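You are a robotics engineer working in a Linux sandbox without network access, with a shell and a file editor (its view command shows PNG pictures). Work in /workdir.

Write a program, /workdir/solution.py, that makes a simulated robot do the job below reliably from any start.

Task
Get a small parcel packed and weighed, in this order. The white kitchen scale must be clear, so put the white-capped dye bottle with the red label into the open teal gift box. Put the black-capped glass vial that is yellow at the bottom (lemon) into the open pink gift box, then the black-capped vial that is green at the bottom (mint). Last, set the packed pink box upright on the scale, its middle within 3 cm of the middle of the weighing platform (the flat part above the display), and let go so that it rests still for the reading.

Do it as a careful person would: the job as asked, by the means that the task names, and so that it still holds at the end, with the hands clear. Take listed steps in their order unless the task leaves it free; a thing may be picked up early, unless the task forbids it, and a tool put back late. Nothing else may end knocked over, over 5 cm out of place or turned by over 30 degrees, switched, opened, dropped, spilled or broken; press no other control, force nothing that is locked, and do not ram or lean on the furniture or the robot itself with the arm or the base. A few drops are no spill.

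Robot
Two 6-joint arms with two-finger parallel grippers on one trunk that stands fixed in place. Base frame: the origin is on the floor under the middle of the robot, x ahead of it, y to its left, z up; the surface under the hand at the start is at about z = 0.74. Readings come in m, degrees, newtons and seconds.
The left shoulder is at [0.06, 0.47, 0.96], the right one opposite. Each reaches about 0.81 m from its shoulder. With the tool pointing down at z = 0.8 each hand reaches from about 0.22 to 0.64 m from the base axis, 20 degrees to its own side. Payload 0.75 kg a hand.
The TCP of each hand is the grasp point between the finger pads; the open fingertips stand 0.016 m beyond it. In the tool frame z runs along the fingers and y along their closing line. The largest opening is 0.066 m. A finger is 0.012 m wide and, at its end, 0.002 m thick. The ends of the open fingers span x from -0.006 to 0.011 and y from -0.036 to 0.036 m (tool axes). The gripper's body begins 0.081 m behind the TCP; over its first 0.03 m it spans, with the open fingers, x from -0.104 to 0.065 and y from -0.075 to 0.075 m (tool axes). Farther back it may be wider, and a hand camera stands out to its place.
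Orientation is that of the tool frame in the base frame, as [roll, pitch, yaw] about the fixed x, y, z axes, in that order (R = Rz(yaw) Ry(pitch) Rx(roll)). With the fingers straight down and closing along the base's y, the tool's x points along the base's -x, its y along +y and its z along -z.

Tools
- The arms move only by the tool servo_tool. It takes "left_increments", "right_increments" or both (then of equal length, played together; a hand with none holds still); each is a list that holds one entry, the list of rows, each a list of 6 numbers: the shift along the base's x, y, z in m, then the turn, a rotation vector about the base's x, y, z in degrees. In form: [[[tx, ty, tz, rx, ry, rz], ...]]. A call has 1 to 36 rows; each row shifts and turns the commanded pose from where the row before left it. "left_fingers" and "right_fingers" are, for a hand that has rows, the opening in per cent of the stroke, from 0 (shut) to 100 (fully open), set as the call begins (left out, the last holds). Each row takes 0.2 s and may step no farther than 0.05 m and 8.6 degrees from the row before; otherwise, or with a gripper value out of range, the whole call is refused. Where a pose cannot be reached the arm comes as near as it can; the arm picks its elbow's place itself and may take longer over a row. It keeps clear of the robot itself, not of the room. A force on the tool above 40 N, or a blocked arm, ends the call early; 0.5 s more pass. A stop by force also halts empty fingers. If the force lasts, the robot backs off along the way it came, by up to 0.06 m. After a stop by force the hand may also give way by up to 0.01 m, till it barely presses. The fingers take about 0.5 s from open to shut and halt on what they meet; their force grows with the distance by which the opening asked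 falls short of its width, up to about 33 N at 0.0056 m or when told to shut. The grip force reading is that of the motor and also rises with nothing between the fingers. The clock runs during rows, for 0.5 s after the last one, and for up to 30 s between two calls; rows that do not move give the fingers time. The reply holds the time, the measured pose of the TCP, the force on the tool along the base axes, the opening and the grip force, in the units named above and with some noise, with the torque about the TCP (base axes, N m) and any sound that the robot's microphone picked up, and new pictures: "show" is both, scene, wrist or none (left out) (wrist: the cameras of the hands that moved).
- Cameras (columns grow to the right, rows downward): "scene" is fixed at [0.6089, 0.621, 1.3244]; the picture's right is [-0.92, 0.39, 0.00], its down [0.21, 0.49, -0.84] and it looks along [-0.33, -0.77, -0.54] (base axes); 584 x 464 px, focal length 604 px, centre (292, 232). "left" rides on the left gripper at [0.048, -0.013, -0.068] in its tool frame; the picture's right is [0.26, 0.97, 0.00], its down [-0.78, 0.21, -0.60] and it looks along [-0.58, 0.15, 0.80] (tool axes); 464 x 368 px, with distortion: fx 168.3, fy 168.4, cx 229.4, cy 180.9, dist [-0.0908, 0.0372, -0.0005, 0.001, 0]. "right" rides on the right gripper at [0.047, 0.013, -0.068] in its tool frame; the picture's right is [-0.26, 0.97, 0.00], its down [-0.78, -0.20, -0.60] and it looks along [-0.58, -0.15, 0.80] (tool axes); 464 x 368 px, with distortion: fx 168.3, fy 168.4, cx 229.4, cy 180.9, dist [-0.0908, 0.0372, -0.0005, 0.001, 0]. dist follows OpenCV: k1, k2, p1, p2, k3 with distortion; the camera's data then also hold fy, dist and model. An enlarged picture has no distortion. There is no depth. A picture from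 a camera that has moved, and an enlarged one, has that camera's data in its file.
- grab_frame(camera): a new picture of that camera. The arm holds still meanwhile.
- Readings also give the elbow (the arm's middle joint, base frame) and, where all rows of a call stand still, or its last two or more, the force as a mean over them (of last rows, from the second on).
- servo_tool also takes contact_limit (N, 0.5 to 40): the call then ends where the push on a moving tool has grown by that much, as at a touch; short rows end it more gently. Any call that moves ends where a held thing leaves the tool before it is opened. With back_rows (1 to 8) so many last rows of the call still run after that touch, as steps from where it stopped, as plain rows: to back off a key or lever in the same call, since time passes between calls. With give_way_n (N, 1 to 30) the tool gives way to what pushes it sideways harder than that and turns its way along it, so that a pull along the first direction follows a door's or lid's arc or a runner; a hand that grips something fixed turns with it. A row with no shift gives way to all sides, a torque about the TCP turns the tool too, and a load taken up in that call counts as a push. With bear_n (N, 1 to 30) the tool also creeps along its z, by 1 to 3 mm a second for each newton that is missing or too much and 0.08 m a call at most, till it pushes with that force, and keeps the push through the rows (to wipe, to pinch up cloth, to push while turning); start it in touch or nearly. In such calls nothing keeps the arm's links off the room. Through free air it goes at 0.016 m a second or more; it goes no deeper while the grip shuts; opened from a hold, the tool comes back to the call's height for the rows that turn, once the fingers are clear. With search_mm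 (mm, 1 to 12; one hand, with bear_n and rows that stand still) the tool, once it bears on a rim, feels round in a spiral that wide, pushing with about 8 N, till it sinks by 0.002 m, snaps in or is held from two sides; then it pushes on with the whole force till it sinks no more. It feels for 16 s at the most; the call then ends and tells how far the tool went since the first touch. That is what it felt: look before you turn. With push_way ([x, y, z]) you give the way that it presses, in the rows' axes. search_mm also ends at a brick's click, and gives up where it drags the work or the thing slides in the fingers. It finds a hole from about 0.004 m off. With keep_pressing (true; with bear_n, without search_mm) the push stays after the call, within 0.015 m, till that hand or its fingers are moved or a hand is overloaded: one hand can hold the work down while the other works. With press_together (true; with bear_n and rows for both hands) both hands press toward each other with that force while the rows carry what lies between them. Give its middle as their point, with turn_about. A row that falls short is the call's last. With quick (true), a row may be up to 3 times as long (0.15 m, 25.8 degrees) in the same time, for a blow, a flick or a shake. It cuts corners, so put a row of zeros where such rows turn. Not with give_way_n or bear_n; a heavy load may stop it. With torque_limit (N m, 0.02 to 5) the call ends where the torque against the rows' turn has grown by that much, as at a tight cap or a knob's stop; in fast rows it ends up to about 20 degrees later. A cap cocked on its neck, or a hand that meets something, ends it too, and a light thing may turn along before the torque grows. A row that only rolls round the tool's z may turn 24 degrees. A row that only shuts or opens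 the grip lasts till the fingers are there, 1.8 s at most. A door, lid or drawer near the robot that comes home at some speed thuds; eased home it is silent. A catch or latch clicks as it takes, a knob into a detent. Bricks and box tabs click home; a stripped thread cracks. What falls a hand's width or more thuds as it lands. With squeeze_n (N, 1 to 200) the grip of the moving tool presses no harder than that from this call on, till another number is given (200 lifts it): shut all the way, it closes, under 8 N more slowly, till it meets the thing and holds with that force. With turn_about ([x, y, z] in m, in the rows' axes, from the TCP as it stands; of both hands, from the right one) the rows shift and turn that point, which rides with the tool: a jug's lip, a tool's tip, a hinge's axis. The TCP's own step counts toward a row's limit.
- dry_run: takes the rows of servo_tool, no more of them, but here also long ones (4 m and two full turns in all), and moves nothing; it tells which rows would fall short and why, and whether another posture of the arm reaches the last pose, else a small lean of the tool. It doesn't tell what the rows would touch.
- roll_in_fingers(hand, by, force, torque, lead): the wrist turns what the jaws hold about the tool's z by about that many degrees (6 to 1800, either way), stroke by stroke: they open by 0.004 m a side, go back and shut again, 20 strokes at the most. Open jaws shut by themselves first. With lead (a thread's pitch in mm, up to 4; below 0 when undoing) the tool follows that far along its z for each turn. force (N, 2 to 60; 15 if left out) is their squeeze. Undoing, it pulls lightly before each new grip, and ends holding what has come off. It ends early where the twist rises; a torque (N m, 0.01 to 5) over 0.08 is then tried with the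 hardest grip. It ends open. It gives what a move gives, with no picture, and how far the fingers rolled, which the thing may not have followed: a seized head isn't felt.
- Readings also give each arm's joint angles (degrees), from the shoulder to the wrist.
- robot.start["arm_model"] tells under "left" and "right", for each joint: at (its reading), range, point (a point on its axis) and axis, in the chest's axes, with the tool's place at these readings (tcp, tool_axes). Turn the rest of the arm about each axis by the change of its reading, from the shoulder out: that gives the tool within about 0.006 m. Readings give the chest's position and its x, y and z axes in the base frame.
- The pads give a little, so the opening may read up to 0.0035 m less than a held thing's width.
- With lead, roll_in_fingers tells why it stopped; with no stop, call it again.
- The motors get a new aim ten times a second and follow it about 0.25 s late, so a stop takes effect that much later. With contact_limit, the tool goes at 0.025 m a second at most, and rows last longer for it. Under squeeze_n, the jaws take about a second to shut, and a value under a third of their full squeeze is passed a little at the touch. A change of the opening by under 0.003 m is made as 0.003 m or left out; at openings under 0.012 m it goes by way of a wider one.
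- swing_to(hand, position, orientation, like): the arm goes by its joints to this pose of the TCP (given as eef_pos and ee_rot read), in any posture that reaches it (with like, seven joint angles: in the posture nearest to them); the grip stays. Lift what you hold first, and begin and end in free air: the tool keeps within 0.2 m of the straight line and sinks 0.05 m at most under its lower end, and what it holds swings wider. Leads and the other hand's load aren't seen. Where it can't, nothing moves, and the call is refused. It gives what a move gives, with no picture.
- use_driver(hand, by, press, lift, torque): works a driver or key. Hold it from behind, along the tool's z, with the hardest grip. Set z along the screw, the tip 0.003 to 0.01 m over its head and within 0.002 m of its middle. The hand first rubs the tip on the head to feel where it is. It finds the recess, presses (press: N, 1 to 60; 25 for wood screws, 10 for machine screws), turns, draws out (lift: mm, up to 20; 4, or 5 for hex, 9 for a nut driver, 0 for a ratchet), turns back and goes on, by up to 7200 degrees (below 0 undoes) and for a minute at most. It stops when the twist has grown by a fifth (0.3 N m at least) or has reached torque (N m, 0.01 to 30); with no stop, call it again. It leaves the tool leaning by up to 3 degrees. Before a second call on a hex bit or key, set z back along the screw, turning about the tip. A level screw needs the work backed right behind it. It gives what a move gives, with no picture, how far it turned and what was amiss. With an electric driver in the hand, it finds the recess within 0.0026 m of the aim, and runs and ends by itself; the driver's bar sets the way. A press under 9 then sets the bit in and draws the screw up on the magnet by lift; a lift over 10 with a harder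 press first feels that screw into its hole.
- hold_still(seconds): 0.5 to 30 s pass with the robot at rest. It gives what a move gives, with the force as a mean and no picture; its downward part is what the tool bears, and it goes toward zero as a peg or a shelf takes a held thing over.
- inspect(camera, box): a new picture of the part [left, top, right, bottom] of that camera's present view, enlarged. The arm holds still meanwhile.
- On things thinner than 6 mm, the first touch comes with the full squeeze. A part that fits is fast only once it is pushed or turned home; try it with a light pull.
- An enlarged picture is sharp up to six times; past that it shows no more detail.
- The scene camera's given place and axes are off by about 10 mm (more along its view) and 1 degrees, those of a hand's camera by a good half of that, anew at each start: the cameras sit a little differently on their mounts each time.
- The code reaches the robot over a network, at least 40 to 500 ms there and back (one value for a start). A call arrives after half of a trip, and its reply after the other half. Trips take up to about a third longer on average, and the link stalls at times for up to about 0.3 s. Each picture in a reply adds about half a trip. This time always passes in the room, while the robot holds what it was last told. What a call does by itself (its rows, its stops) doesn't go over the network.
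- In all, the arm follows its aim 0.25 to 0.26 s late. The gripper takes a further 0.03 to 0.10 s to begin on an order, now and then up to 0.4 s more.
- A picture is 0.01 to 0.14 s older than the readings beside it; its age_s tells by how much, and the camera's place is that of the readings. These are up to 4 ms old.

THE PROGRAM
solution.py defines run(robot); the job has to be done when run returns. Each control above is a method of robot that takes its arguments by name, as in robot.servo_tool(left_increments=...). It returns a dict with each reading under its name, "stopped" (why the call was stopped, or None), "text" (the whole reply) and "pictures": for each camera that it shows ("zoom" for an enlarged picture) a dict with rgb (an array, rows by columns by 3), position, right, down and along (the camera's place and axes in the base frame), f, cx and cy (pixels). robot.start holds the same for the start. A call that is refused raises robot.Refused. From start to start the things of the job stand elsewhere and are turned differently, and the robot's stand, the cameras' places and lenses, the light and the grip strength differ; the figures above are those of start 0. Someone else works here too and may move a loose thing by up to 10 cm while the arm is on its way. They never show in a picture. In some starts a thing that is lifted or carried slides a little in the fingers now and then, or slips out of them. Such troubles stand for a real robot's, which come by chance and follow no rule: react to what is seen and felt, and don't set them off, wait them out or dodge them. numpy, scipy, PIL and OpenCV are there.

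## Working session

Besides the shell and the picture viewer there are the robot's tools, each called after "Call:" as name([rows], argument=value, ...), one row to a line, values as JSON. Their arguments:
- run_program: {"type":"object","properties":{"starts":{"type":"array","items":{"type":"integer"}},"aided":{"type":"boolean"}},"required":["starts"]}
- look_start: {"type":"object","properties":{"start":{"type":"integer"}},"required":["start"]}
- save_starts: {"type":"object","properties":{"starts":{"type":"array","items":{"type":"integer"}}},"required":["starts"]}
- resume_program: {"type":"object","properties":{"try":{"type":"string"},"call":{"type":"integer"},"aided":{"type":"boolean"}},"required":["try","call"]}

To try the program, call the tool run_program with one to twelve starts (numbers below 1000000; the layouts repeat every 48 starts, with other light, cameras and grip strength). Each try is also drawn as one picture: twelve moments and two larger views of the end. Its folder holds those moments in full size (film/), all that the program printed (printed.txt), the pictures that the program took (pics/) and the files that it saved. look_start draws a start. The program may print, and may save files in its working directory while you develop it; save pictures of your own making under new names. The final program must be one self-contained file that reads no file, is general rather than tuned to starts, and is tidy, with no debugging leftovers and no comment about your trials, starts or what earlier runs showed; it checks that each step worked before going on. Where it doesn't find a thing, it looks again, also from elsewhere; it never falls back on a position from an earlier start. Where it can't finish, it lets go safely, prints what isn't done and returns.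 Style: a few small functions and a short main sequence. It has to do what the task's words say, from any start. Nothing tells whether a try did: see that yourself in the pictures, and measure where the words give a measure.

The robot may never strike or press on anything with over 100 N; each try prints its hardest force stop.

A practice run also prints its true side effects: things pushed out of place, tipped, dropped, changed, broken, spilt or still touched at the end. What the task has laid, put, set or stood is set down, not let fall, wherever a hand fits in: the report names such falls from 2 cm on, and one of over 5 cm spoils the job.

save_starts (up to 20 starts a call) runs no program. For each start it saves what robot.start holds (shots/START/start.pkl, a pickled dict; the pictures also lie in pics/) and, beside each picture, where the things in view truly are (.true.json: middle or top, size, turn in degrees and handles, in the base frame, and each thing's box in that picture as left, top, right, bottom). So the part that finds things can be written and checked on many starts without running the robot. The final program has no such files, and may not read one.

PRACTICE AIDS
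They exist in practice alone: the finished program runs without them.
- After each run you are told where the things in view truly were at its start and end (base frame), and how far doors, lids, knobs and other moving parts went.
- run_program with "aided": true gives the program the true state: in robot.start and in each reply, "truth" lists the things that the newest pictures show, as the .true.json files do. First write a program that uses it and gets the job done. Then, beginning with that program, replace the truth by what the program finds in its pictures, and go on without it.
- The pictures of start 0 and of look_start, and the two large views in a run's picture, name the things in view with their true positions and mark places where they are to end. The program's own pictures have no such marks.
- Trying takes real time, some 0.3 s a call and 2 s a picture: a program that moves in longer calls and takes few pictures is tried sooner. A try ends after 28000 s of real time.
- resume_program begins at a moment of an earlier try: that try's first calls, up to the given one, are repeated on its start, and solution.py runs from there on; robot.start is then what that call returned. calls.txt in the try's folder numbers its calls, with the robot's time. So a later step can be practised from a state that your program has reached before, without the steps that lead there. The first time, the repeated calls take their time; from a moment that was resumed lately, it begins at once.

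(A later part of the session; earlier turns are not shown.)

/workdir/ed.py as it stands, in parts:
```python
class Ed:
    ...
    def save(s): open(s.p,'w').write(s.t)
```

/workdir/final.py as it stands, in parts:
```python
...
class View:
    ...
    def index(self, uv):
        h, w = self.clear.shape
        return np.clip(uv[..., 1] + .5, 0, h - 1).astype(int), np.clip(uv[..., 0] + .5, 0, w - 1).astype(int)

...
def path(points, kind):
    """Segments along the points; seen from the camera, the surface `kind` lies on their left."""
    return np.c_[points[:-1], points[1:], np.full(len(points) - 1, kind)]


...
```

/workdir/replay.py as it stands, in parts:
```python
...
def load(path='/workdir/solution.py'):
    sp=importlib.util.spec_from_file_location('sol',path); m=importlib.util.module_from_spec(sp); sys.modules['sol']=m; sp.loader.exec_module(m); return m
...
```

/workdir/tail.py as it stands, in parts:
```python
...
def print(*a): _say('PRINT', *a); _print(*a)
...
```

Call:
run_program(starts=[140,145,148,146], aided=true)

```text
start 140: the program ran to its end; ended at 191 s after 144 calls; force stops 0; side effects: none; picture: runs/029_start140/film.png
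truly, at the start (base frame, m): red dye bottle middle [0.408, 0.1, 0.792], turned -90.0 degrees; gift box middle [0.627, 0.128, 0.788], turned 76.0 degrees; lemon scent vial middle [0.53, -0.03, 0.768], turned -90.0 degrees; gift box middle [0.395, -0.167, 0.788], turned -66.0 degrees; mint scent vial middle [0.47, -0.28, 0.768], turned -90.0 degrees; kitchen scale pan top [0.408, 0.1, 0.758], turned -90.0 degrees; red dye lid middle [0.408, 0.1, 0.833], turned to -0.0 degrees (shut 0.0, open 165.0); bottle cap middle [0.408, 0.1, 0.823], turned -90.0 degrees; kitchen scale tare button middle [0.304, 0.045, 0.759], slid to -0.0 (shut 0.0, open 0.002); kitchen scale middle [0.39, 0.1, 0.749], turned -90.0 degrees; vial cap middle [0.47, -0.28, 0.793], turned -90.0 degrees; vial cap middle [0.53, -0.03, 0.793], turned -90.0 degrees; spare cup middle [0.58, -0.31, 0.763], turned -90.0 degrees; stir stick middle [0.64, -0.19, 0.741], turned 70.0 degrees; spare cup middle [0.565, -0.41, 0.763], turned -90.0 degrees
truly, at the end (base frame, m): red dye bottle middle [0.629, 0.129, 0.778], turned -100.0 degrees; gift box middle [0.627, 0.128, 0.788], turned 76.0 degrees; lemon scent vial middle [0.42, 0.137, 0.79], turned -38.0 degrees; gift box middle [0.413, 0.101, 0.806], turned -3.0 degrees; mint scent vial middle [0.415, 0.091, 0.79], turned -23.0 degrees; kitchen scale pan top [0.408, 0.1, 0.758], turned -90.0 degrees; vial cap middle [0.42, 0.137, 0.815], turned -38.0 degrees; vial cap middle [0.415, 0.091, 0.815], turned -23.0 degrees; kitchen scale middle [0.39, 0.1, 0.749], turned -90.0 degrees; spare cup middle [0.565, -0.41, 0.763], turned -90.0 degrees; kitchen scale tare button middle [0.304, 0.045, 0.759], slid to -0.0 (shut 0.0, open 0.002); measuring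 jug middle [0.565, -0.575, 0.812], turned -90.0 degrees
truly, parts that move: red dye lid turns from 0 (shut) to 165 (open) degrees: -0 at the start, -0 to -0 on the way, -0 at the end; kitchen scale tare button slides from 0 (shut) to 2 (open) mm: -0 at the start, -0 to -0 on the way, -0 at the end; mould lid turns from 0 (shut) to 172 (open) degrees: -0 at the start, -0 to -0 on the way, -0 at the end
The parcel is packed and stands on the scale.

start 145: the program ran to its end; ended at 229 s after 171 calls; force stops 0; side effects: none; picture: runs/029_start145/film.png
truly, at the start (base frame, m): red dye bottle middle [0.358, 0.15, 0.792], turned -90.0 degrees; gift box middle [0.561, 0.242, 0.788], turned -14.0 degrees; lemon scent vial middle [0.48, 0.02, 0.768], turned -90.0 degrees; gift box middle [0.331, -0.12, 0.788], turned -96.0 degrees; mint scent vial middle [0.42, -0.23, 0.768], turned -90.0 degrees; kitchen scale pan top [0.358, 0.15, 0.758], turned -90.0 degrees; red dye lid middle [0.358, 0.15, 0.833], turned to -0.0 degrees (shut 0.0, open 165.0); bottle cap middle [0.358, 0.15, 0.823], turned -90.0 degrees; vial cap middle [0.42, -0.23, 0.793], turned -90.0 degrees; vial cap middle [0.48, 0.02, 0.793], turned -90.0 degrees; kitchen scale middle [0.34, 0.15, 0.749], turned -90.0 degrees; kitchen scale tare button middle [0.254, 0.095, 0.759], slid to -0.0 (shut 0.0, open 0.002); spare cup middle [0.53, -0.26, 0.763], turned -90.0 degrees; stir stick middle [0.59, -0.14, 0.741], turned 70.0 degrees; spare cup middle [0.515, -0.36, 0.763], turned -90.0 degrees
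truly, at the end (base frame, m): red dye bottle middle [0.542, 0.246, 0.778], turned -60.0 degrees; gift box middle [0.561, 0.242, 0.788], turned -14.0 degrees; lemon scent vial middle [0.365, 0.148, 0.772], turned -5.0 degrees; gift box middle [0.364, 0.139, 0.806], turned -6.0 degrees; mint scent vial middle [0.331, 0.137, 0.79], turned 15.0 degrees; kitchen scale pan top [0.358, 0.15, 0.758], turned -90.0 degrees; vial cap middle [0.331, 0.137, 0.815], turned 15.0 degrees; vial cap middle [0.366, 0.173, 0.771], turned -5.0 degrees; kitchen scale middle [0.34, 0.15, 0.749], turned -90.0 degrees; measuring jug middle [0.515, -0.525, 0.812], turned -90.0 degrees; kitchen scale tare button middle [0.254, 0.095, 0.759], slid to -0.0 (shut 0.0, open 0.002); spare cup middle [0.515, -0.36, 0.763], turned -90.0 degrees; red dye lid middle [0.542, 0.246, 0.819], turned to -0.0 degrees (shut 0.0, open 165.0); bottle cap middle [0.542, 0.246, 0.809], turned -60.0 degrees; spare cup middle [0.53, -0.26, 0.763], turned -90.0 degrees
truly, parts that move: red dye lid turns from 0 (shut) to 165 (open) degrees: -0 at the start, -0 to -0 on the way, -0 at the end; kitchen scale tare button slides from 0 (shut) to 2 (open) mm: -0 at the start, -0 to -0 on the way, -0 at the end; mould lid turns from 0 (shut) to 172 (open) degrees: -0 at the start, -0 to -0 on the way, -0 at the end
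Trying again: the lemon vial has slipped out
The parcel is packed and stands on the scale.

start 148: the program ran to its end; ended at 166 s after 139 calls; force stops 0; side effects: none; picture: runs/029_start148/film.png
truly, at the start (base frame, m): red dye bottle middle [0.358, 0.15, 0.792], turned -90.0 degrees; gift box middle [0.573, 0.248, 0.788], turned 65.0 degrees; lemon scent vial middle [0.48, 0.02, 0.768], turned -90.0 degrees; gift box middle [0.353, -0.114, 0.788], turned 31.0 degrees; mint scent vial middle [0.42, -0.23, 0.768], turned -90.0 degrees; kitchen scale pan top [0.358, 0.15, 0.758], turned -90.0 degrees; red dye lid middle [0.358, 0.15, 0.833], turned to -0.0 degrees (shut 0.0, open 165.0); bottle cap middle [0.358, 0.15, 0.823], turned -90.0 degrees; kitchen scale middle [0.34, 0.15, 0.749], turned -90.0 degrees; kitchen scale tare button middle [0.254, 0.095, 0.759], slid to -0.0 (shut 0.0, open 0.002); vial cap middle [0.48, 0.02, 0.793], turned -90.0 degrees; vial cap middle [0.42, -0.23, 0.793], turned -90.0 degrees; spare cup middle [0.53, -0.26, 0.763], turned -90.0 degrees
truly, at the end (base frame, m): red dye bottle middle [0.561, 0.255, 0.778], turned -72.0 degrees; gift box middle [0.573, 0.248, 0.788], turned 65.0 degrees; lemon scent vial middle [0.374, 0.144, 0.79], turned -145.0 degrees; gift box middle [0.363, 0.145, 0.806], turned 3.0 degrees; mint scent vial middle [0.332, 0.142, 0.79], turned -108.0 degrees; kitchen scale pan top [0.358, 0.15, 0.758], turned -90.0 degrees; vial cap middle [0.332, 0.142, 0.815], turned -108.0 degrees; vial cap middle [0.374, 0.144, 0.815], turned -145.0 degrees; kitchen scale middle [0.34, 0.15, 0.749], turned -90.0 degrees; kitchen scale tare button middle [0.254, 0.095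, 0.759], slid to -0.0 (shut 0.0, open 0.002); measuring jug middle [0.515, -0.525, 0.812], turned -90.0 degrees; spare cup middle [0.515, -0.36, 0.763], turned -90.0 degrees; red dye lid middle [0.56, 0.255, 0.819], turned to -0.0 degrees (shut 0.0, open 165.0); bottle cap middle [0.561, 0.255, 0.809], turned -72.0 degrees; spare cup middle [0.53, -0.26, 0.763], turned -90.0 degrees
truly, parts that move: red dye lid turns from 0 (shut) to 165 (open) degrees: -0 at the start, -0 to 0.1 on the way, -0 at the end; kitchen scale tare button slides from 0 (shut) to 2 (open) mm: -0 at the start, -0 to -0 on the way, -0 at the end; mould lid turns from 0 (shut) to 172 (open) degrees: -0 at the start, -0 to -0 on the way, -0 at the end
The parcel is packed and stands on the scale.

start 146: the program ran to its end; ended at 182 s after 135 calls; force stops 0; side effects: none; picture: runs/029_start146/film.png
truly, at the start (base frame, m): red dye bottle middle [0.358, 0.15, 0.792], turned -90.0 degrees; gift box middle [0.538, 0.247, 0.788], turned 1.0 degrees; lemon scent vial middle [0.48, 0.02, 0.768], turned -90.0 degrees; gift box middle [0.292, -0.126, 0.788], turned 102.0 degrees; mint scent vial middle [0.42, -0.23, 0.768], turned -90.0 degrees; kitchen scale pan top [0.358, 0.15, 0.758], turned -90.0 degrees; red dye lid middle [0.358, 0.15, 0.833], turned to -0.0 degrees (shut 0.0, open 165.0); bottle cap middle [0.358, 0.15, 0.823], turned -90.0 degrees; vial cap middle [0.42, -0.23, 0.793], turned -90.0 degrees; kitchen scale middle [0.34, 0.15, 0.749], turned -90.0 degrees; kitchen scale tare button middle [0.254, 0.095, 0.759], slid to -0.0 (shut 0.0, open 0.002); vial cap middle [0.48, 0.02, 0.793], turned -90.0 degrees; spare cup middle [0.53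, -0.26, 0.763], turned -90.0 degrees; stir stick middle [0.59, -0.14, 0.741], turned 70.0 degrees
truly, at the end (base frame, m): red dye bottle middle [0.51, 0.243, 0.778], turned -40.0 degrees; gift box middle [0.538, 0.247, 0.788], turned 1.0 degrees; lemon scent vial middle [0.367, 0.123, 0.79], turned -64.0 degrees; gift box middle [0.359, 0.136, 0.806], turned 172.0 degrees; mint scent vial middle [0.365, 0.16, 0.79], turned -31.0 degrees; kitchen scale pan top [0.358, 0.15, 0.758], turned -90.0 degrees; vial cap middle [0.365, 0.16, 0.815], turned -31.0 degrees; vial cap middle [0.367, 0.123, 0.815], turned -64.0 degrees; kitchen scale middle [0.34, 0.15, 0.749], turned -90.0 degrees; red dye lid middle [0.51, 0.243, 0.819], turned to -0.0 degrees (shut 0.0, open 165.0); bottle cap middle [0.51, 0.243, 0.809], turned -40.0 degrees; kitchen scale tare button middle [0.254, 0.095, 0.759], slid to -0.0 (shut 0.0, open 0.002); measuring jug middle [0.515, -0.525, 0.812], turned -90.0 degrees; spare cup middle [0.515, -0.36, 0.763], turned -90.0 degrees; spare cup middle [0.53, -0.26, 0.763], turned -90.0 degrees
truly, parts that move: red dye lid turns from 0 (shut) to 165 (open) degrees: -0 at the start, -0 to -0 on the way, -0 at the end; kitchen scale tare button slides from 0 (shut) to 2 (open) mm: -0 at the start, -0 to -0 on the way, -0 at the end; mould lid turns from 0 (shut) to 172 (open) degrees: -0 at the start, -0 to -0 on the way, -0 at the end
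The parcel is packed and stands on the scale.
```

```bash
cd /workdir && cat > t60.py <<'E'
import pickle,sys,numpy as np
for run in sys.argv[1:]:
    L=pickle.load(open(f'runs/{run}/log.pkl','rb'))
    dev=open(f'runs/{run}/dev.txt').read().splitlines()
    g=[int(l[1:l.index(']')]) for l in dev if 'GRIP pink' in l]
    print(run,g,[l for l in dev if 'PLAN pink' in l or 'GRIP pink' in l])
    for i in range(g[0]-1,min(g[0]+22,len(L))):
        k,kw,r=L[i]
        if k!='servo_tool': continue
        h='left' if 'left_increments' in kw else 'right'; rows=np.array(kw[h+'_increments'][0]); d=rows.sum(0)
        T={}
        for t in r.get('truth') or []:
            if t['name']=='gift box' and not (t['centre'][0]>.47 and t['centre'][1]>0.05): T['box']=(t['centre'],t.get('tilt'))
            if 'scent vial' in t['name']: T[t['name'][:4]]=t.get('tilt')
        print(i,h[0],len(rows),(d[:3]*1000).round(0),d[3:].round(0),np.round(r[h+'_ee_rot']),r[h+'_finger_gap'],r[h+'_grasp_force'],T)
E
python t60.py 029_start140 029_start145 029_start148 | cut -c1-200
```

```text
029_start140 [121] ['[108] PLAN pink box right head27 tilt28 0.2s', '[113] PLAN pink box right head29 tilt28 0.2s', '[121] GRIP pink box 0.002 [ 1.9 -0.4  7. ]']
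120 r 1 [0. 0. 0.] [0. 0. 0.] [-177.   29. -150.] 0.002 33.3 {'lemo': 0, 'box': ([0.396, -0.168, 0.788], 0), 'mint': 0}
121 r 12 [ 0.  0. 80.] [0. 0. 0.] [-176.   26. -149.] 0.002 32.5 {'lemo': 2, 'box': ([0.389, -0.171, 0.842], 2), 'mint': 2}
122 r 36 [-15. 210.  -3.] [ 3. -0. 60.] [-180.   31.  -92.] 0.002 33.3 {'lemo': 7, 'box': ([0.416, 0.103, 0.851], 7), 'mint': 7}
123 r 4 [ -6.  -2. -14.] [-4. -2.  1.] [-177.   27.  -89.] 0.002 32.6 {'lemo': 2, 'box': ([0.411, 0.098, 0.84], 2), 'mint': 2}
126 r 2 [  1.   1. -11.] [ 0.  0. -1.] [-177.   27.  -90.] 0.002 33.2 {'lemo': 2, 'box': ([0.413, 0.1, 0.832], 2), 'mint': 2}
127 r 1 [ 0.  0. -3.] [0. 0. 0.] [-177.   27.  -90.] 0.002 33.0 {'lemo': 2, 'box': ([0.413, 0.1, 0.83], 2), 'mint': 2}
128 r 1 [ 0.  0. -3.] [0. 0. 0.] [-177.   27.  -90.] 0.002 32.7 {'lemo': 2, 'box': ([0.413, 0.1, 0.827], 2), 'mint': 2}
129 r 1 [ 0.  0. -3.] [0. 0. 0.] [-177.   27.  -90.] 0.002 33.0 {'lemo': 2, 'box': ([0.413, 0.099, 0.824], 2), 'mint': 2}
130 r 1 [ 0.  0. -3.] [0. 0. 0.] [-177.   27.  -90.] 0.002 33.3 {'lemo': 2, 'box': ([0.413, 0.099, 0.821], 2), 'mint': 2}
131 r 1 [ 0.  0. -3.] [0. 0. 0.] [-177.   27.  -90.] 0.002 33.1 {'lemo': 2, 'box': ([0.413, 0.099, 0.819], 2), 'mint': 2}
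132 r 1 [ 0.  0. -3.] [0. 0. 0.] [-177.   27.  -90.] 0.002 32.7 {'lemo': 2, 'box': ([0.413, 0.1, 0.815], 2), 'mint': 2}
133 r 1 [ 0.  0. -3.] [0. 0. 0.] [-177.   27.  -90.] 0.002 32.7 {'lemo': 2, 'box': ([0.413, 0.1, 0.812], 2), 'mint': 2}
134 r 1 [ 0.  0. -3.] [0. 0. 0.] [-177.   27.  -90.] 0.002 33.0 {'lemo': 2, 'box': ([0.413, 0.1, 0.81], 2), 'mint': 2}
135 r 1 [ 0.  0. -3.] [0. 0. 0.] [-177.   27.  -90.] 0.002 33.6 {'lemo': 1, 'box': ([0.413, 0.1, 0.809], 1), 'mint': 1}
136 r 1 [ 0.  0. -3.] [0. 0. 0.] [-177.   27.  -89.] 0.002 33.3 {'lemo': 1, 'box': ([0.413, 0.1, 0.808], 1), 'mint': 1}
137 r 1 [ 0.  0. -3.] [0. 0. 0.] [-177.   27.  -89.] 0.002 32.9 {'lemo': 0, 'box': ([0.413, 0.101, 0.807], 0), 'mint': 0}
138 r 1 [ 0.  0. -3.] [0. 0. 0.] [-177.   28.  -89.] 0.002 32.7 {'lemo': 0, 'box': ([0.413, 0.101, 0.806], 0), 'mint': 0}
139 r 1 [0. 0. 0.] [0. 0. 0.] [-177.   28.  -89.] 0.034 0.1 {'lemo': 0, 'box': ([0.413, 0.101, 0.806], 0), 'mint': 0}
140 r 5 [  0.   0. 124.] [ 5. -3. -0.] [-176.   30.  -88.] 0.034 0.1 {'lemo': 0, 'box': ([0.413, 0.101, 0.806], 0), 'mint': 0}
141 r 3 [ 3. -4.  7.] [ -4. -11.  -4.] [-163.   26.  -86.] 0.034 0.0 {'lemo': 0, 'box': ([0.413, 0.101, 0.806], 0), 'mint': 0}
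029_start145 [146] ['[131] PLAN pink box left head-93 tilt28 0.3s', '[137] PLAN pink box left head-97 tilt28 0.1s', '[146] GRIP pink box 0.0021 [3.1 1.6 7. ]']
145 l 1 [0. 0. 0.] [0. 0. 0.] [-179.   29.   83.] 0.0021 32.7 {'lemo': 91, 'box': ([0.329, -0.12, 0.788], 0), 'mint': 0}
146 l 11 [ 0.  0. 76.] [0. 0. 0.] [-177.   26.   85.] 0.0021 33.3 {'lemo': 95, 'box': ([0.328, -0.113, 0.828], 4), 'mint': 4}
147 l 36 [ 83. 189.   4.] [-1. -4. 90.] [177.  31. 171.] 0.0021 33.3 {'lemo': 89, 'box': ([0.363, 0.14, 0.862], 7), 'mint': 7}
148 l 5 [  1.   5. -17.] [-4.  4.  0.] [-179.   28.  174.] 0.0021 33.3 {'lemo': 92, 'box': ([0.36, 0.145, 0.842], 3), 'mint': 3}
151 l 2 [ -1.  -2. -10.] [-0.  0. -1.] [-178.   28.  174.] 0.0021 33.2 {'lemo': 93, 'box': ([0.361, 0.141, 0.838], 4), 'mint': 4}
152 l 2 [-1.  1. -9.] [1. 0. 0.] [-178.   28.  174.] 0.0021 32.4 {'lemo': 93, 'box': ([0.361, 0.142, 0.834], 4), 'mint': 4}
153 l 1 [ 0. -1. -6.] [1. 0. 0.] [-179.   28.  174.] 0.0021 33.1 {'lemo': 92, 'box': ([0.359, 0.145, 0.829], 3), 'mint': 3}
154 l 1 [ 0.  0. -3.] [0. 0. 0.] [-179.   28.  174.] 0.0021 33.0 {'lemo': 92, 'box': ([0.36, 0.145, 0.827], 3), 'mint': 3}
155 l 1 [ 0.  0. -3.] [0. 0. 0.] [-179.   28.  174.] 0.0021 32.8 {'lemo': 92, 'box': ([0.36, 0.145, 0.825], 3), 'mint': 3}
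156 l 1 [ 0.  0. -3.] [0. 0. 0.] [-179.   28.  174.] 0.0021 33.2 {'lemo': 93, 'box': ([0.36, 0.143, 0.823], 3), 'mint': 3}
157 l 1 [ 0.  0. -3.] [0. 0. 0.] [-179.   28.  174.] 0.0021 32.5 {'lemo': 93, 'box': ([0.361, 0.143, 0.821], 3), 'mint': 3}
158 l 1 [ 0.  0. -3.] [0. 0. 0.] [-178.   28.  174.] 0.0021 33.2 {'lemo': 93, 'box': ([0.361, 0.142, 0.819], 3), 'mint': 3}
159 l 1 [ 0.  0. -3.] [0. 0. 0.] [-179.   28.  174.] 0.0021 33.2 {'lemo': 93, 'box': ([0.361, 0.142, 0.815], 3), 'mint': 3}
160 l 1 [ 0.  0. -3.] [0. 0. 0.] [-178.   28.  174.] 0.0021 32.6 {'lemo': 93, 'box': ([0.361, 0.141, 0.813], 3), 'mint': 3}
161 l 1 [ 0.  0. -3.] [0. 0. 0.] [-178.   28.  174.] 0.0021 33.0 {'lemo': 93, 'box': ([0.362, 0.14, 0.811], 3), 'mint': 3}
162 l 1 [ 0.  0. -3.] [0. 0. 0.] [-178.   28.  174.] 0.0021 33.4 {'lemo': 92, 'box': ([0.362, 0.141, 0.81], 3), 'mint': 3}
163 l 1 [ 0.  0. -3.] [0. 0. 0.] [-178.   28.  174.] 0.0021 32.8 {'lemo': 92, 'box': ([0.363, 0.14, 0.809], 3), 'mint': 3}
164 l 1 [ 0.  0. -3.] [0. 0. 0.] [-178.   29.  174.] 0.0021 33.1 {'lemo': 91, 'box': ([0.364, 0.14, 0.808], 1), 'mint': 1}
165 l 1 [ 0.  0. -3.] [0. 0. 0.] [-178.   29.  174.] 0.0021 33.1 {'lemo': 91, 'box': ([0.364, 0.14, 0.806], 0), 'mint': 0}
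166 l 1 [ 0.  0. -3.] [0. 0. 0.] [-178.   29.  174.] 0.0021 32.8 {'lemo': 91, 'box': ([0.364, 0.139, 0.806], 0), 'mint': 0}
167 l 1 [0. 0. 0.] [0. 0. 0.] [-178.   29.  174.] 0.0342 0.0 {'lemo': 91, 'box': ([0.364, 0.139, 0.806], 0), 'mint': 0}
029_start148 [116] ['[101] PLAN pink box left head-59 tilt32 0.2s', '[108] PLAN pink box left head-61 tilt32 0.1s', '[116] GRIP pink box 0.0021 [ 2.6 -1.8  8.6]']
115 l 1 [0. 0. 0.] [0. 0. 0.] [176.  31. 117.] 0.0021 32.8 {'lemo': 1, 'box': ([0.356, -0.112, 0.789], 1), 'mint': 1}
116 l 12 [ 0.  0. 83.] [0. 0. 0.] [176.  28. 117.] 0.0021 33.0 {'lemo': 2, 'box': ([0.353, -0.107, 0.832], 2), 'mint': 2}
117 l 33 [ 17. 225.  11.] [ -3.  -1. -30.] [178.  34.  88.] 0.0021 32.4 {'lemo': 5, 'box': ([0.366, 0.138, 0.868], 5), 'mint': 5}
118 l 4 [ -3.   5. -23.] [ 5. -1. -0.] [177.  30.  86.] 0.0021 32.9 {'lemo': 2, 'box': ([0.364, 0.149, 0.857], 2), 'mint': 2}
121 l 4 [ -1.  -2. -22.] [1. 1. 1.] [177.  29.  87.] 0.0021 33.4 {'lemo': 2, 'box': ([0.364, 0.145, 0.839], 2), 'mint': 2}
122 l 1 [-0.  1. -6.] [0. 1. 0.] [178.  29.  88.] 0.0021 32.5 {'lemo': 1, 'box': ([0.362, 0.145, 0.834], 1), 'mint': 1}
123 l 1 [ 0.  0. -3.] [0. 0. 0.] [178.  29.  88.] 0.0021 33.0 {'lemo': 1, 'box': ([0.362, 0.146, 0.832], 1), 'mint': 1}
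124 l 1 [ 0.  0. -3.] [0. 0. 0.] [178.  29.  88.] 0.0021 32.9 {'lemo': 1, 'box': ([0.362, 0.146, 0.829], 1), 'mint': 1}
125 l 1 [ 0.  0. -3.] [0. 0. 0.] [178.  29.  88.] 0.0021 32.5 {'lemo': 1, 'box': ([0.362, 0.145, 0.826], 1), 'mint': 1}
126 l 1 [ 0.  0. -3.] [0. 0. 0.] [178.  29.  88.] 0.0021 32.6 {'lemo': 1, 'box': ([0.363, 0.145, 0.823], 1), 'mint': 1}
127 l 1 [ 0.  0. -3.] [0. 0. 0.] [178.  29.  88.] 0.0021 32.9 {'lemo': 1, 'box': ([0.362, 0.145, 0.82], 1), 'mint': 1}
128 l 1 [ 0.  0. -3.] [0. 0. 0.] [178.  29.  88.] 0.0021 32.9 {'lemo': 1, 'box': ([0.363, 0.145, 0.818], 1), 'mint': 1}
129 l 1 [ 0.  0. -3.] [0. 0. 0.] [178.  29.  88.] 0.0021 33.3 {'lemo': 1, 'box': ([0.363, 0.145, 0.814], 1), 'mint': 1}
130 l 1 [ 0.  0. -3.] [0. 0. 0.] [178.  29.  88.] 0.0021 33.1 {'lemo': 1, 'box': ([0.362, 0.146, 0.811], 1), 'mint': 1}
131 l 1 [ 0.  0. -3.] [0. 0. 0.] [178.  29.  88.] 0.0021 33.3 {'lemo': 1, 'box': ([0.362, 0.146, 0.808], 1), 'mint': 1}
132 l 1 [ 0.  0. -3.] [0. 0. 0.] [178.  29.  88.] 0.0021 33.0 {'lemo': 1, 'box': ([0.363, 0.146, 0.807], 1), 'mint': 1}
133 l 1 [ 0.  0. -3.] [0. 0. 0.] [178.  29.  88.] 0.0021 32.8 {'lemo': 0, 'box': ([0.363, 0.145, 0.806], 0), 'mint': 0}
134 l 1 [0. 0. 0.] [0. 0. 0.] [178.  29.  88.] 0.0341 0.1 {'lemo': 0, 'box': ([0.363, 0.145, 0.806], 0), 'mint': 0}
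135 l 5 [  0.   0. 125.] [0. 0. 0.] [-179.   28.   89.] 0.0341 0.1 {'lemo': 0, 'box': ([0.363, 0.145, 0.806], 0), 'mint': 0}
136 l 7 [ 2. -0. -7.] [31. -3. -1.] [177.  -2.  87.] 0.0341 0.1 {'lemo': 0, 'box': ([0.363, 0.145, 0.806], 0), 'mint': 0}
```

```bash
cd /workdir && for s in 140 145 148; do echo $s; tail -32 runs/028_start$s/calls.txt | tr '\n' ';'; echo; ls runs/028_start$s/pics/*.png | tail -6 | xargs -n1 basename | tr '\n' ' '; echo; ls runs/028_start$s/film | tr '\n' ' '; echo; done
python - <<'E'
from PIL import Image
import glob
W=Image.new('RGB',(400*4,317*3))
for j,s in enumerate((140,145,148)):
    fs=sorted(glob.glob(f'runs/028_start{s}/pics/*.png'))[-4:]
    for i,f in enumerate(fs): W.paste(Image.open(f).convert('RGB').resize((400,317)),(400*i,317*j))
W.save('/tmp/v.png')
E
```

```text
140
109 143.2 s grab_frame;110 144.7 s servo_tool;111 145.8 s servo_tool;112 146.8 s servo_tool;113 146.9 s grab_frame;114 148.2 s servo_tool;115 148.4 s grab_frame;116 149.7 s servo_tool;117 150.8 s servo_tool;118 153.9 s servo_tool;119 161.8 s servo_tool;120 163.4 s servo_tool;121 163.6 s grab_frame;122 163.9 s grab_frame;123 165.2 s servo_tool;124 166.1 s servo_tool;125 167.0 s servo_tool;126 167.9 s servo_tool;127 168.9 s servo_tool;128 169.8 s servo_tool;129 170.7 s servo_tool;130 171.6 s servo_tool;131 172.5 s servo_tool;132 173.4 s servo_tool;133 174.5 s servo_tool;134 175.6 s servo_tool;135 177.1 s servo_tool;136 178.4 s servo_tool;137 178.6 s grab_frame;138 181.0 s grab_frame;139 185.8 s servo_tool;140 186.9 s servo_tool;
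136_right.png 138_right.png 146_right.png 147_scene.png 163_right.png 164_scene.png 
00_0s.png 01_12s.png 02_24s.png 03_42s.png 04_62s.png 05_79s.png 06_90s.png 07_109s.png 08_129s.png 09_154s.png 10_164s.png 11_187s.png 
145
123 145.7 s servo_tool;124 145.8 s grab_frame;125 147.2 s servo_tool;126 148.2 s servo_tool;127 149.0 s servo_tool;128 149.1 s grab_frame;129 150.3 s servo_tool;130 151.1 s servo_tool;131 151.2 s grab_frame;132 152.2 s servo_tool;133 153.0 s servo_tool;134 154.0 s servo_tool;135 156.8 s servo_tool;136 164.6 s servo_tool;137 166.3 s servo_tool;138 166.4 s grab_frame;139 166.6 s grab_frame;140 167.7 s servo_tool;141 168.8 s servo_tool;142 169.8 s servo_tool;143 170.6 s servo_tool;144 171.4 s servo_tool;145 172.2 s servo_tool;146 173.0 s servo_tool;147 173.8 s servo_tool;148 174.7 s servo_tool;149 175.5 s servo_tool;150 177.8 s servo_tool;151 179.2 s servo_tool;152 181.1 s servo_tool;153 181.2 s grab_frame;154 184.5 s servo_tool;
147_left.png 152_left.png 155_left.png 164_left.png 165_scene.png 180_left.png 
00_0s.png 01_11s.png 02_22s.png 03_41s.png 04_60s.png 05_78s.png 06_89s.png 07_106s.png 08_126s.png 09_148s.png 10_166s.png 11_185s.png 
148
106 125.3 s servo_tool;107 126.3 s servo_tool;108 126.4 s grab_frame;109 127.5 s servo_tool;110 127.5 s grab_frame;111 127.6 s grab_frame;112 128.7 s servo_tool;113 129.7 s servo_tool;114 132.6 s servo_tool;115 139.8 s servo_tool;116 141.3 s servo_tool;117 141.3 s grab_frame;118 141.4 s grab_frame;119 142.7 s servo_tool;120 143.6 s servo_tool;121 144.4 s servo_tool;122 145.2 s servo_tool;123 145.9 s servo_tool;124 146.7 s servo_tool;125 147.5 s servo_tool;126 148.2 s servo_tool;127 149.0 s servo_tool;128 149.8 s servo_tool;129 150.5 s servo_tool;130 151.3 s servo_tool;131 152.0 s servo_tool;132 153.0 s servo_tool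;133 154.6 s servo_tool;134 156.5 s servo_tool;135 156.6 s grab_frame;136 161.2 s servo_tool;137 161.9 s servo_tool;
127_left.png 130_left.png 131_scene.png 138_left.png 139_scene.png 157_left.png 
00_0s.png 01_11s.png 02_21s.png 03_40s.png 04_52s.png 05_71s.png 06_85s.png 07_104s.png 08_120s.png 09_128s.png 10_141s.png 11_162s.png 
```

View /tmp/v.png

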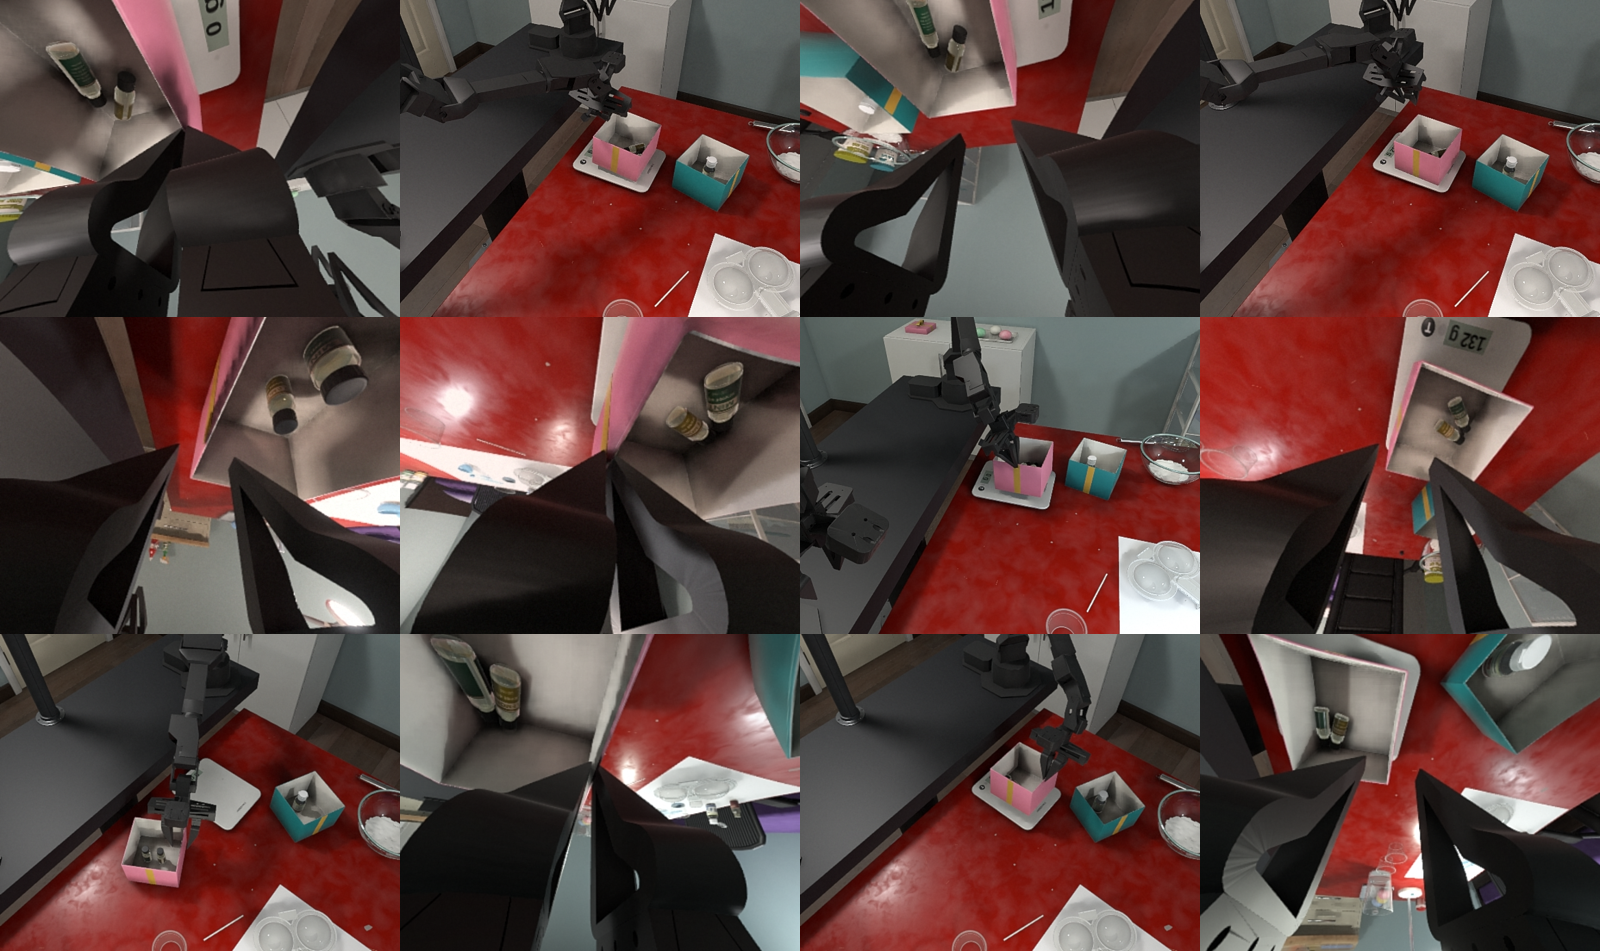

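```bash
cd /workdir && cat > t61.py <<'E'
import pickle,sys,glob,os,numpy as np
n=0
for d in sorted(glob.glob('runs/0*_start*')):
    if not os.path.exists(d+'/log.pkl') or int(d[5:8])<int(sys.argv[1]): continue
    dev=open(d+'/dev.txt').read().splitlines()
    g=[int(l[1:l.index(']')]) for l in dev if 'GRIP pink' in l]
    if not g or any('FORCED DROP pink' in l for l in dev): continue
    L=pickle.load(open(d+'/log.pkl','rb'))
    if not L[0][2].get('truth'): continue
    seq=[]
    for i in range(g[0]-1,len(L)):
        k,kw,r=L[i]
        if k!='servo_tool': continue
        T={}
        for t in r.get('truth') or []:
            if t['name']=='gift box' and not (t['centre'][0]>.47 and t['centre'][1]>0.05): T['box']=t.get('tilt')
            if 'scent vial' in t['name']: T[t['name'][:4]]=t.get('tilt')
        seq.append((T.get('box'),T.get('lemo'),T.get('mint')))
    n+=1
    tipped=[j for j in (1,2) if seq[0][j] is not None and seq[0][j]<20 and any(s[j] and s[j]>45 for s in seq)]
    print(d[5:], [l.split('box ')[1][:24] for l in dev if 'PLAN pink' in l][1], 'box', [s[0] for s in seq[:6]], ('TIPPED',seq[:6]) if tipped else '')
print(n)
E
python t61.py 14 | cut -c1-220
```

```text
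014_start42 left head-89 tilt8 0.1s box [0, 3, 2, 3, 2, 2] 
014_start43 left head-89 tilt16 0.1s box [0, 3, 4, 3, 1, 1] 
014_start44 right head28 tilt28 0.1s box [0, 2, 7, 3, 3, 3] 
014_start45 right head10 tilt32 0.2s box [0, 1, 7, 3, 3, 3] 
014_start46 left head-44 tilt24 0.0s box [0, 3, 3, 2, 3, 2] 
014_start47 left head-19 tilt16 0.0s box [0, 3, 2, 2, 2, 2] 
014_start48 left head-106 tilt20 0.1 box [0, 3, 2, 3, 2, 2] 
014_start49 left head-97 tilt28 0.0s box [0, 3, 7, 3, 4, 4] 
014_start50 left head-78 tilt28 0.1s box [0, 2, 5, 2, 2, 1] 
014_start51 left head-98 tilt8 0.1s box [0, 3, 2, 3, 2, 2] 
014_start52 left head-62 tilt32 0.0s box [0, 1, 6, 3, 2, 1] 
014_start53 left head-43 tilt28 0.0s box [0, 3, 6, 2, 3, 2] 
015_start54 left head-60 tilt16 0.1s box [0, 3, 2, 2, 0, 1] 
015_start55 left head-88 tilt36 0.0s box [0, 1, 5, 3, 1, 1] 
015_start56 left head-69 tilt24 0.1s box [0, 2, 3, 3, 0, 0] 
015_start57 left head-41 tilt16 0.0s box [0, 3, 3, 2, 1, 1] 
015_start58 left head-84 tilt20 0.0s box [0, 3, 2, 2, 1, 1] 
015_start59 right head14 tilt32 0.2s box [2, 4, 3, 3, 3, 2] 
015_start60 left head-47 tilt12 0.0s box [0, 3, 3, 3, 2, 2] 
015_start61 left head-44 tilt16 0.0s box [0, 2, 4, 3, 1, 1] 
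015_start62 left head-85 tilt20 0.0s box [0, 4, 4, 6, 3, 3] 
015_start63 left head-59 tilt28 0.1s box [0, 2, 3, 2, 3, 2] 
016_start0 left head-106 tilt20 0.1 box [0, 4, 0, 0, 0, 0] 
016_start16 left head-92 tilt36 0.0s box [0, 1, 9, 2, 3, 2] 
016_start20 left head-18 tilt28 0.1s box [0, 3, 5, 3, 3, 3] 
016_start64 left head-90 tilt36 0.0s box [0, 3, 10, 4, 4, 4] 
016_start65 left head-21 tilt0 0.1s box [1, 3, 2, 2, 1, 1] 
016_start66 right head-6 tilt36 0.2s box [0, 1, 3, 2, 2, 2] 
016_start67 left head-18 tilt28 0.1s box [0, 3, 5, 2, 1, 1] 
016_start68 left head-17 tilt28 0.1s box [0, 3, 5, 2, 3, 3] 
016_start69 right head82 tilt20 0.1s box [1, 2, 1, 1, 1, 1] 
016_start70 left head-101 tilt4 0.1s box [0, 3, 2, 3, 0, 0] 
016_start71 left head-106 tilt20 0.0 box [0, 2, 3, 4, 3, 3] 
016_start72 right head72 tilt24 0.1s box [0, 1, 5, 1, 1, 1] 
017_start64 left head-91 tilt36 0.1s box [0, 0, 0, 0, 0, 0] 
017_start72 right head72 tilt24 0.2s box [0, 1, 5, 1, 0, 0] 
017_start73 left head-22 tilt16 0.1s box [0, 3, 2, 3, 1, 1] 
017_start74 left head-62 tilt32 0.1s box [0, 3, 5, 3, 4, 4] 
017_start75 left head-80 tilt16 0.1s box [0, 3, 4, 3, 2, 2] 
017_start76 left head-74 tilt32 0.0s box [0, 2, 6, 3, 4, 4] 
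017_start77 left head-90 tilt28 0.0s box [0, 1, 5, 5, 3, 3] 
017_start78 left head-37 tilt24 0.1s box [0, 3, 5, 2, 3, 3] 
017_start79 left head-100 tilt12 0.1 box [0, 3, 2, 2, 1, 1] 
017_start80 left head-56 tilt28 0.1s box [0, 1, 5, 3, 3, 4] 
017_start81 left head-58 tilt24 0.0s box [0, 2, 2, 2, 2, 1] 
017_start82 left head-106 tilt20 0.1 box [0, 3, 2, 3, 1, 1] 
018_start83 left head-22 tilt0 0.1s box [0, 5, 2, 3, 2, 2] 
018_start84 left head-90 tilt4 0.1s box [0, 2, 3, 3, 2, 2] 
018_start85 left head-67 tilt20 0.0s box [1, 2, 3, 4, 1, 1] 
018_start86 right head-16 tilt36 0.2 box [1, 4, 2, 3, 1, 1] 
021_start83 left head-58 tilt24 0.0s box [0, 2, 3, 3, 3, 1] 
021_start87 left head-103 tilt12 0.1 box [0, 3, 2, 3, 1, 1] 
021_start88 left head-77 tilt32 0.1s box [0, 2, 5, 2, 3, 3] 
021_start89 left head-8 tilt16 0.1s box [0, 2, 3, 1, 1, 1] 
021_start90 left head-89 tilt8 0.1s box [0, 3, 3, 3, 1, 1] 
022_start80 left head-56 tilt28 0.1s box [0, 2, 5, 2, 3, 3] 
022_start85 left head-60 tilt16 0.0s box [1, 2, 2, 3, 1, 1] 
022_start89 left head-13 tilt16 0.0s box [0, 3, 2, 1, 2, 2] 
022_start91 left head-88 tilt20 0.1s box [0, 3, 5, 4, 2, 2] 
022_start92 right head28 tilt28 0.2s box [1, 2, 7, 3, 3, 3] 
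022_start93 left head-87 tilt32 0.0s box [0, 3, 1, 1, 2, 1] 
022_start94 left head-43 tilt24 0.0s box [0, 3, 4, 2, 3, 3] 
022_start95 left head-19 tilt16 0.1s box [0, 4, 1, 2, 2, 2] 
022_start96 left head-107 tilt20 0.1 box [0, 4, 2, 3, 2, 2] 
022_start97 left head-98 tilt28 0.0s box [0, 4, 7, 3, 3, 4] 
022_start98 left head-77 tilt28 0.1s box [0, 2, 6, 4, 3, 3] 
022_start99 left head-98 tilt8 0.1s box [0, 3, 2, 2, 1, 1] 
024_start113 left head-20 tilt0 0.1s box [0, 3, 0, 0, 0, 0] ('TIPPED', [(0, 91, 0), (3, 89, 3), (0, 91, 91), (0, 91, 91), (0, 91, 91), (0, 91, 91)])
024_start114 right head-6 tilt36 0.2s box [0, 2, 1, 1, 1, 2] 
024_start115 left head-19 tilt24 0.1s box [1, 3, 2, 3, 1, 1] 
024_start116 left head-17 tilt28 0.1s box [0, 3, 5, 3, 3, 3] 
024_start117 right head82 tilt20 0.1s box [0, 2, 1, 1, 1, 1] 
024_start118 left head-100 tilt4 0.1s box [0, 3, 3, 3, 2, 2] 
025_start112 left head-91 tilt36 0.0s box [0, 1, 9, 2, 3, 2] 
025_start113 left head-20 tilt0 0.1s box [0, 3, 2, 3, 1, 1] 
025_start118 left head-100 tilt4 0.1s box [0, 3, 3, 3, 2, 2] 
025_start120 right head72 tilt24 0.1s box [0, 1, 5, 1, 1, 0] 
025_start122 left head-62 tilt32 0.1s box [0, 2, 6, 4, 5, 5] 
026_start126 left head-35 tilt20 0.1s box [0, 3, 3, 3, 2, 2] 
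026_start127 left head-102 tilt12 0.1 box [0, 3, 2, 3, 1, 1] 
027_start124 left head-76 tilt32 0.0s box [0, 2, 6, 3, 3, 3] 
027_start132 left head-92 tilt4 0.1s box [0, 3, 2, 2, 2, 2] 
029_start140 right head29 tilt28 0.2s box [0, 2, 7, 2, 2, 2] 
029_start145 left head-97 tilt28 0.1s box [0, 4, 7, 3, 4, 4] 
029_start146 left head-76 tilt28 0.1s box [0, 1, 7, 5, 3, 3] 
029_start148 left head-61 tilt32 0.1s box [1, 2, 5, 2, 2, 1] 
86
```

```bash
cd /workdir && python - <<'E'
from PIL import Image, ImageDraw
import glob
ds=sorted(glob.glob('runs/023_start*'))
W=Image.new('RGB',(400*4,317*3))
for j,d in enumerate(ds):
    fs=[f for f in sorted(glob.glob(d+'/pics/*.png')) if 'left' in f or 'right' in f]
    im=Image.open(fs[-1]).convert('RGB').resize((400,317)); ImageDraw.Draw(im).text((4,300),d[5:],fill=(255,255,0))
    W.paste(im,(400*(j%4),317*(j//4)))
W.save('/tmp/v.png')
E
grep -h 'PLAN pink' runs/023_start*/dev.txt | awk 'NR%2==0' | cut -c1-60; ls runs | cut -c1-3 | uniq -c | tr '\n' ' '
```

```text
[117] PLAN pink box left head-62 tilt32 0.0s
[109] PLAN pink box left head-42 tilt28 0.0s
[112] PLAN pink box left head-60 tilt16 0.1s
[111] PLAN pink box right head8 tilt32 0.2s
[133] PLAN pink box left head-68 tilt24 0.1s
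[113] PLAN pink box left head-42 tilt16 0.0s
[124] PLAN pink box left head-84 tilt20 0.0s
[112] PLAN pink box left head-67 tilt32 0.0s
[154] PLAN pink box left head-8 tilt0 0.1s
[109] PLAN pink box left head-46 tilt12 0.1s
[110] PLAN pink box left head-44 tilt16 0.1s
[106] PLAN pink box left head-84 tilt20 0.0s
[110] PLAN pink box left head-59 tilt28 0.1s
      2 004       3 005       1 006       1 007       1 008       3 009       8 010      10 011      12 012      12 013      12 014      10 015      12 016      12 017       4 018       1 019       1 020       6 021      12 022      12 023       8 024       6 025       8 026       6 027      12 028       4 029 
```

View /tmp/v.png

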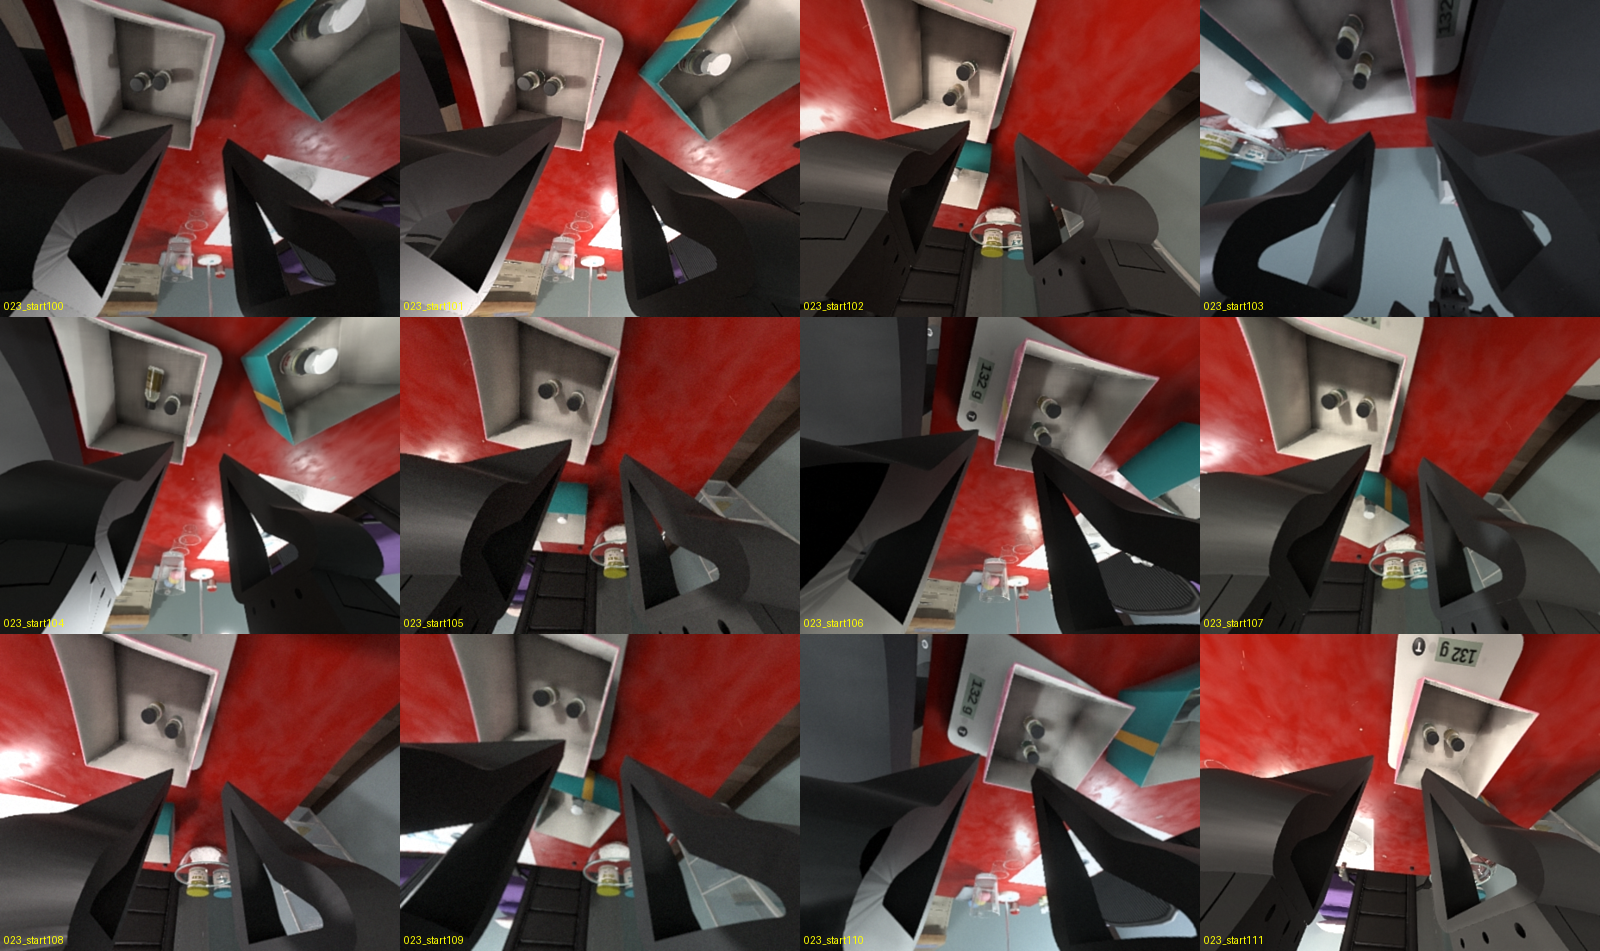

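```bash
cd /workdir && for s in 140 145 148; do ls runs/029_start$s/pics/*.png | tail -5 | xargs -n1 basename | tr '\n' ' '; echo; done; python - <<'E'
from PIL import Image, ImageDraw
import glob,json
import numpy as np
W=Image.new('RGB',(464*3,368*2))
for i,s in enumerate((140,145,148)):
  for j,b in enumerate(('028','029')):
    fs=[f for f in sorted(glob.glob(f'runs/{b}_start{s}/pics/*.png')) if 'left' in f or 'right' in f]
    f=fs[-2]
    im=Image.open(f).convert('RGB'); ImageDraw.Draw(im).text((4,350),f[5:],fill=(255,255,0))
    c=json.load(open(f[:-3]+'json')); print(f,np.round(c['position'],3),np.round(c['along'],2))
    W.paste(im,(464*i,368*j))
W.save('/tmp/v.png')
E
```

```text
138_right.png 140_right.png 149_right.png 150_scene.png 168_right.png 
165_left.png 168_left.png 175_left.png 176_scene.png 197_left.png 
132_left.png 133_scene.png 140_left.png 141_scene.png 159_left.png 
runs/028_start140/pics/146_right.png [0.331 0.037 0.925] [ 0.18  0.88 -0.44]
runs/029_start140/pics/149_right.png [0.332 0.034 0.925] [ 0.18  0.87 -0.45]
runs/028_start145/pics/164_left.png [0.273 0.078 0.92 ] [ 0.89  0.05 -0.44]
runs/029_start145/pics/175_left.png [0.275 0.076 0.925] [ 0.9   0.05 -0.44]
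runs/028_start148/pics/138_left.png [0.411 0.226 0.93 ] [ 0.14 -0.91 -0.4 ]
runs/029_start148/pics/140_left.png [0.412 0.226 0.932] [ 0.13 -0.91 -0.4 ]
```

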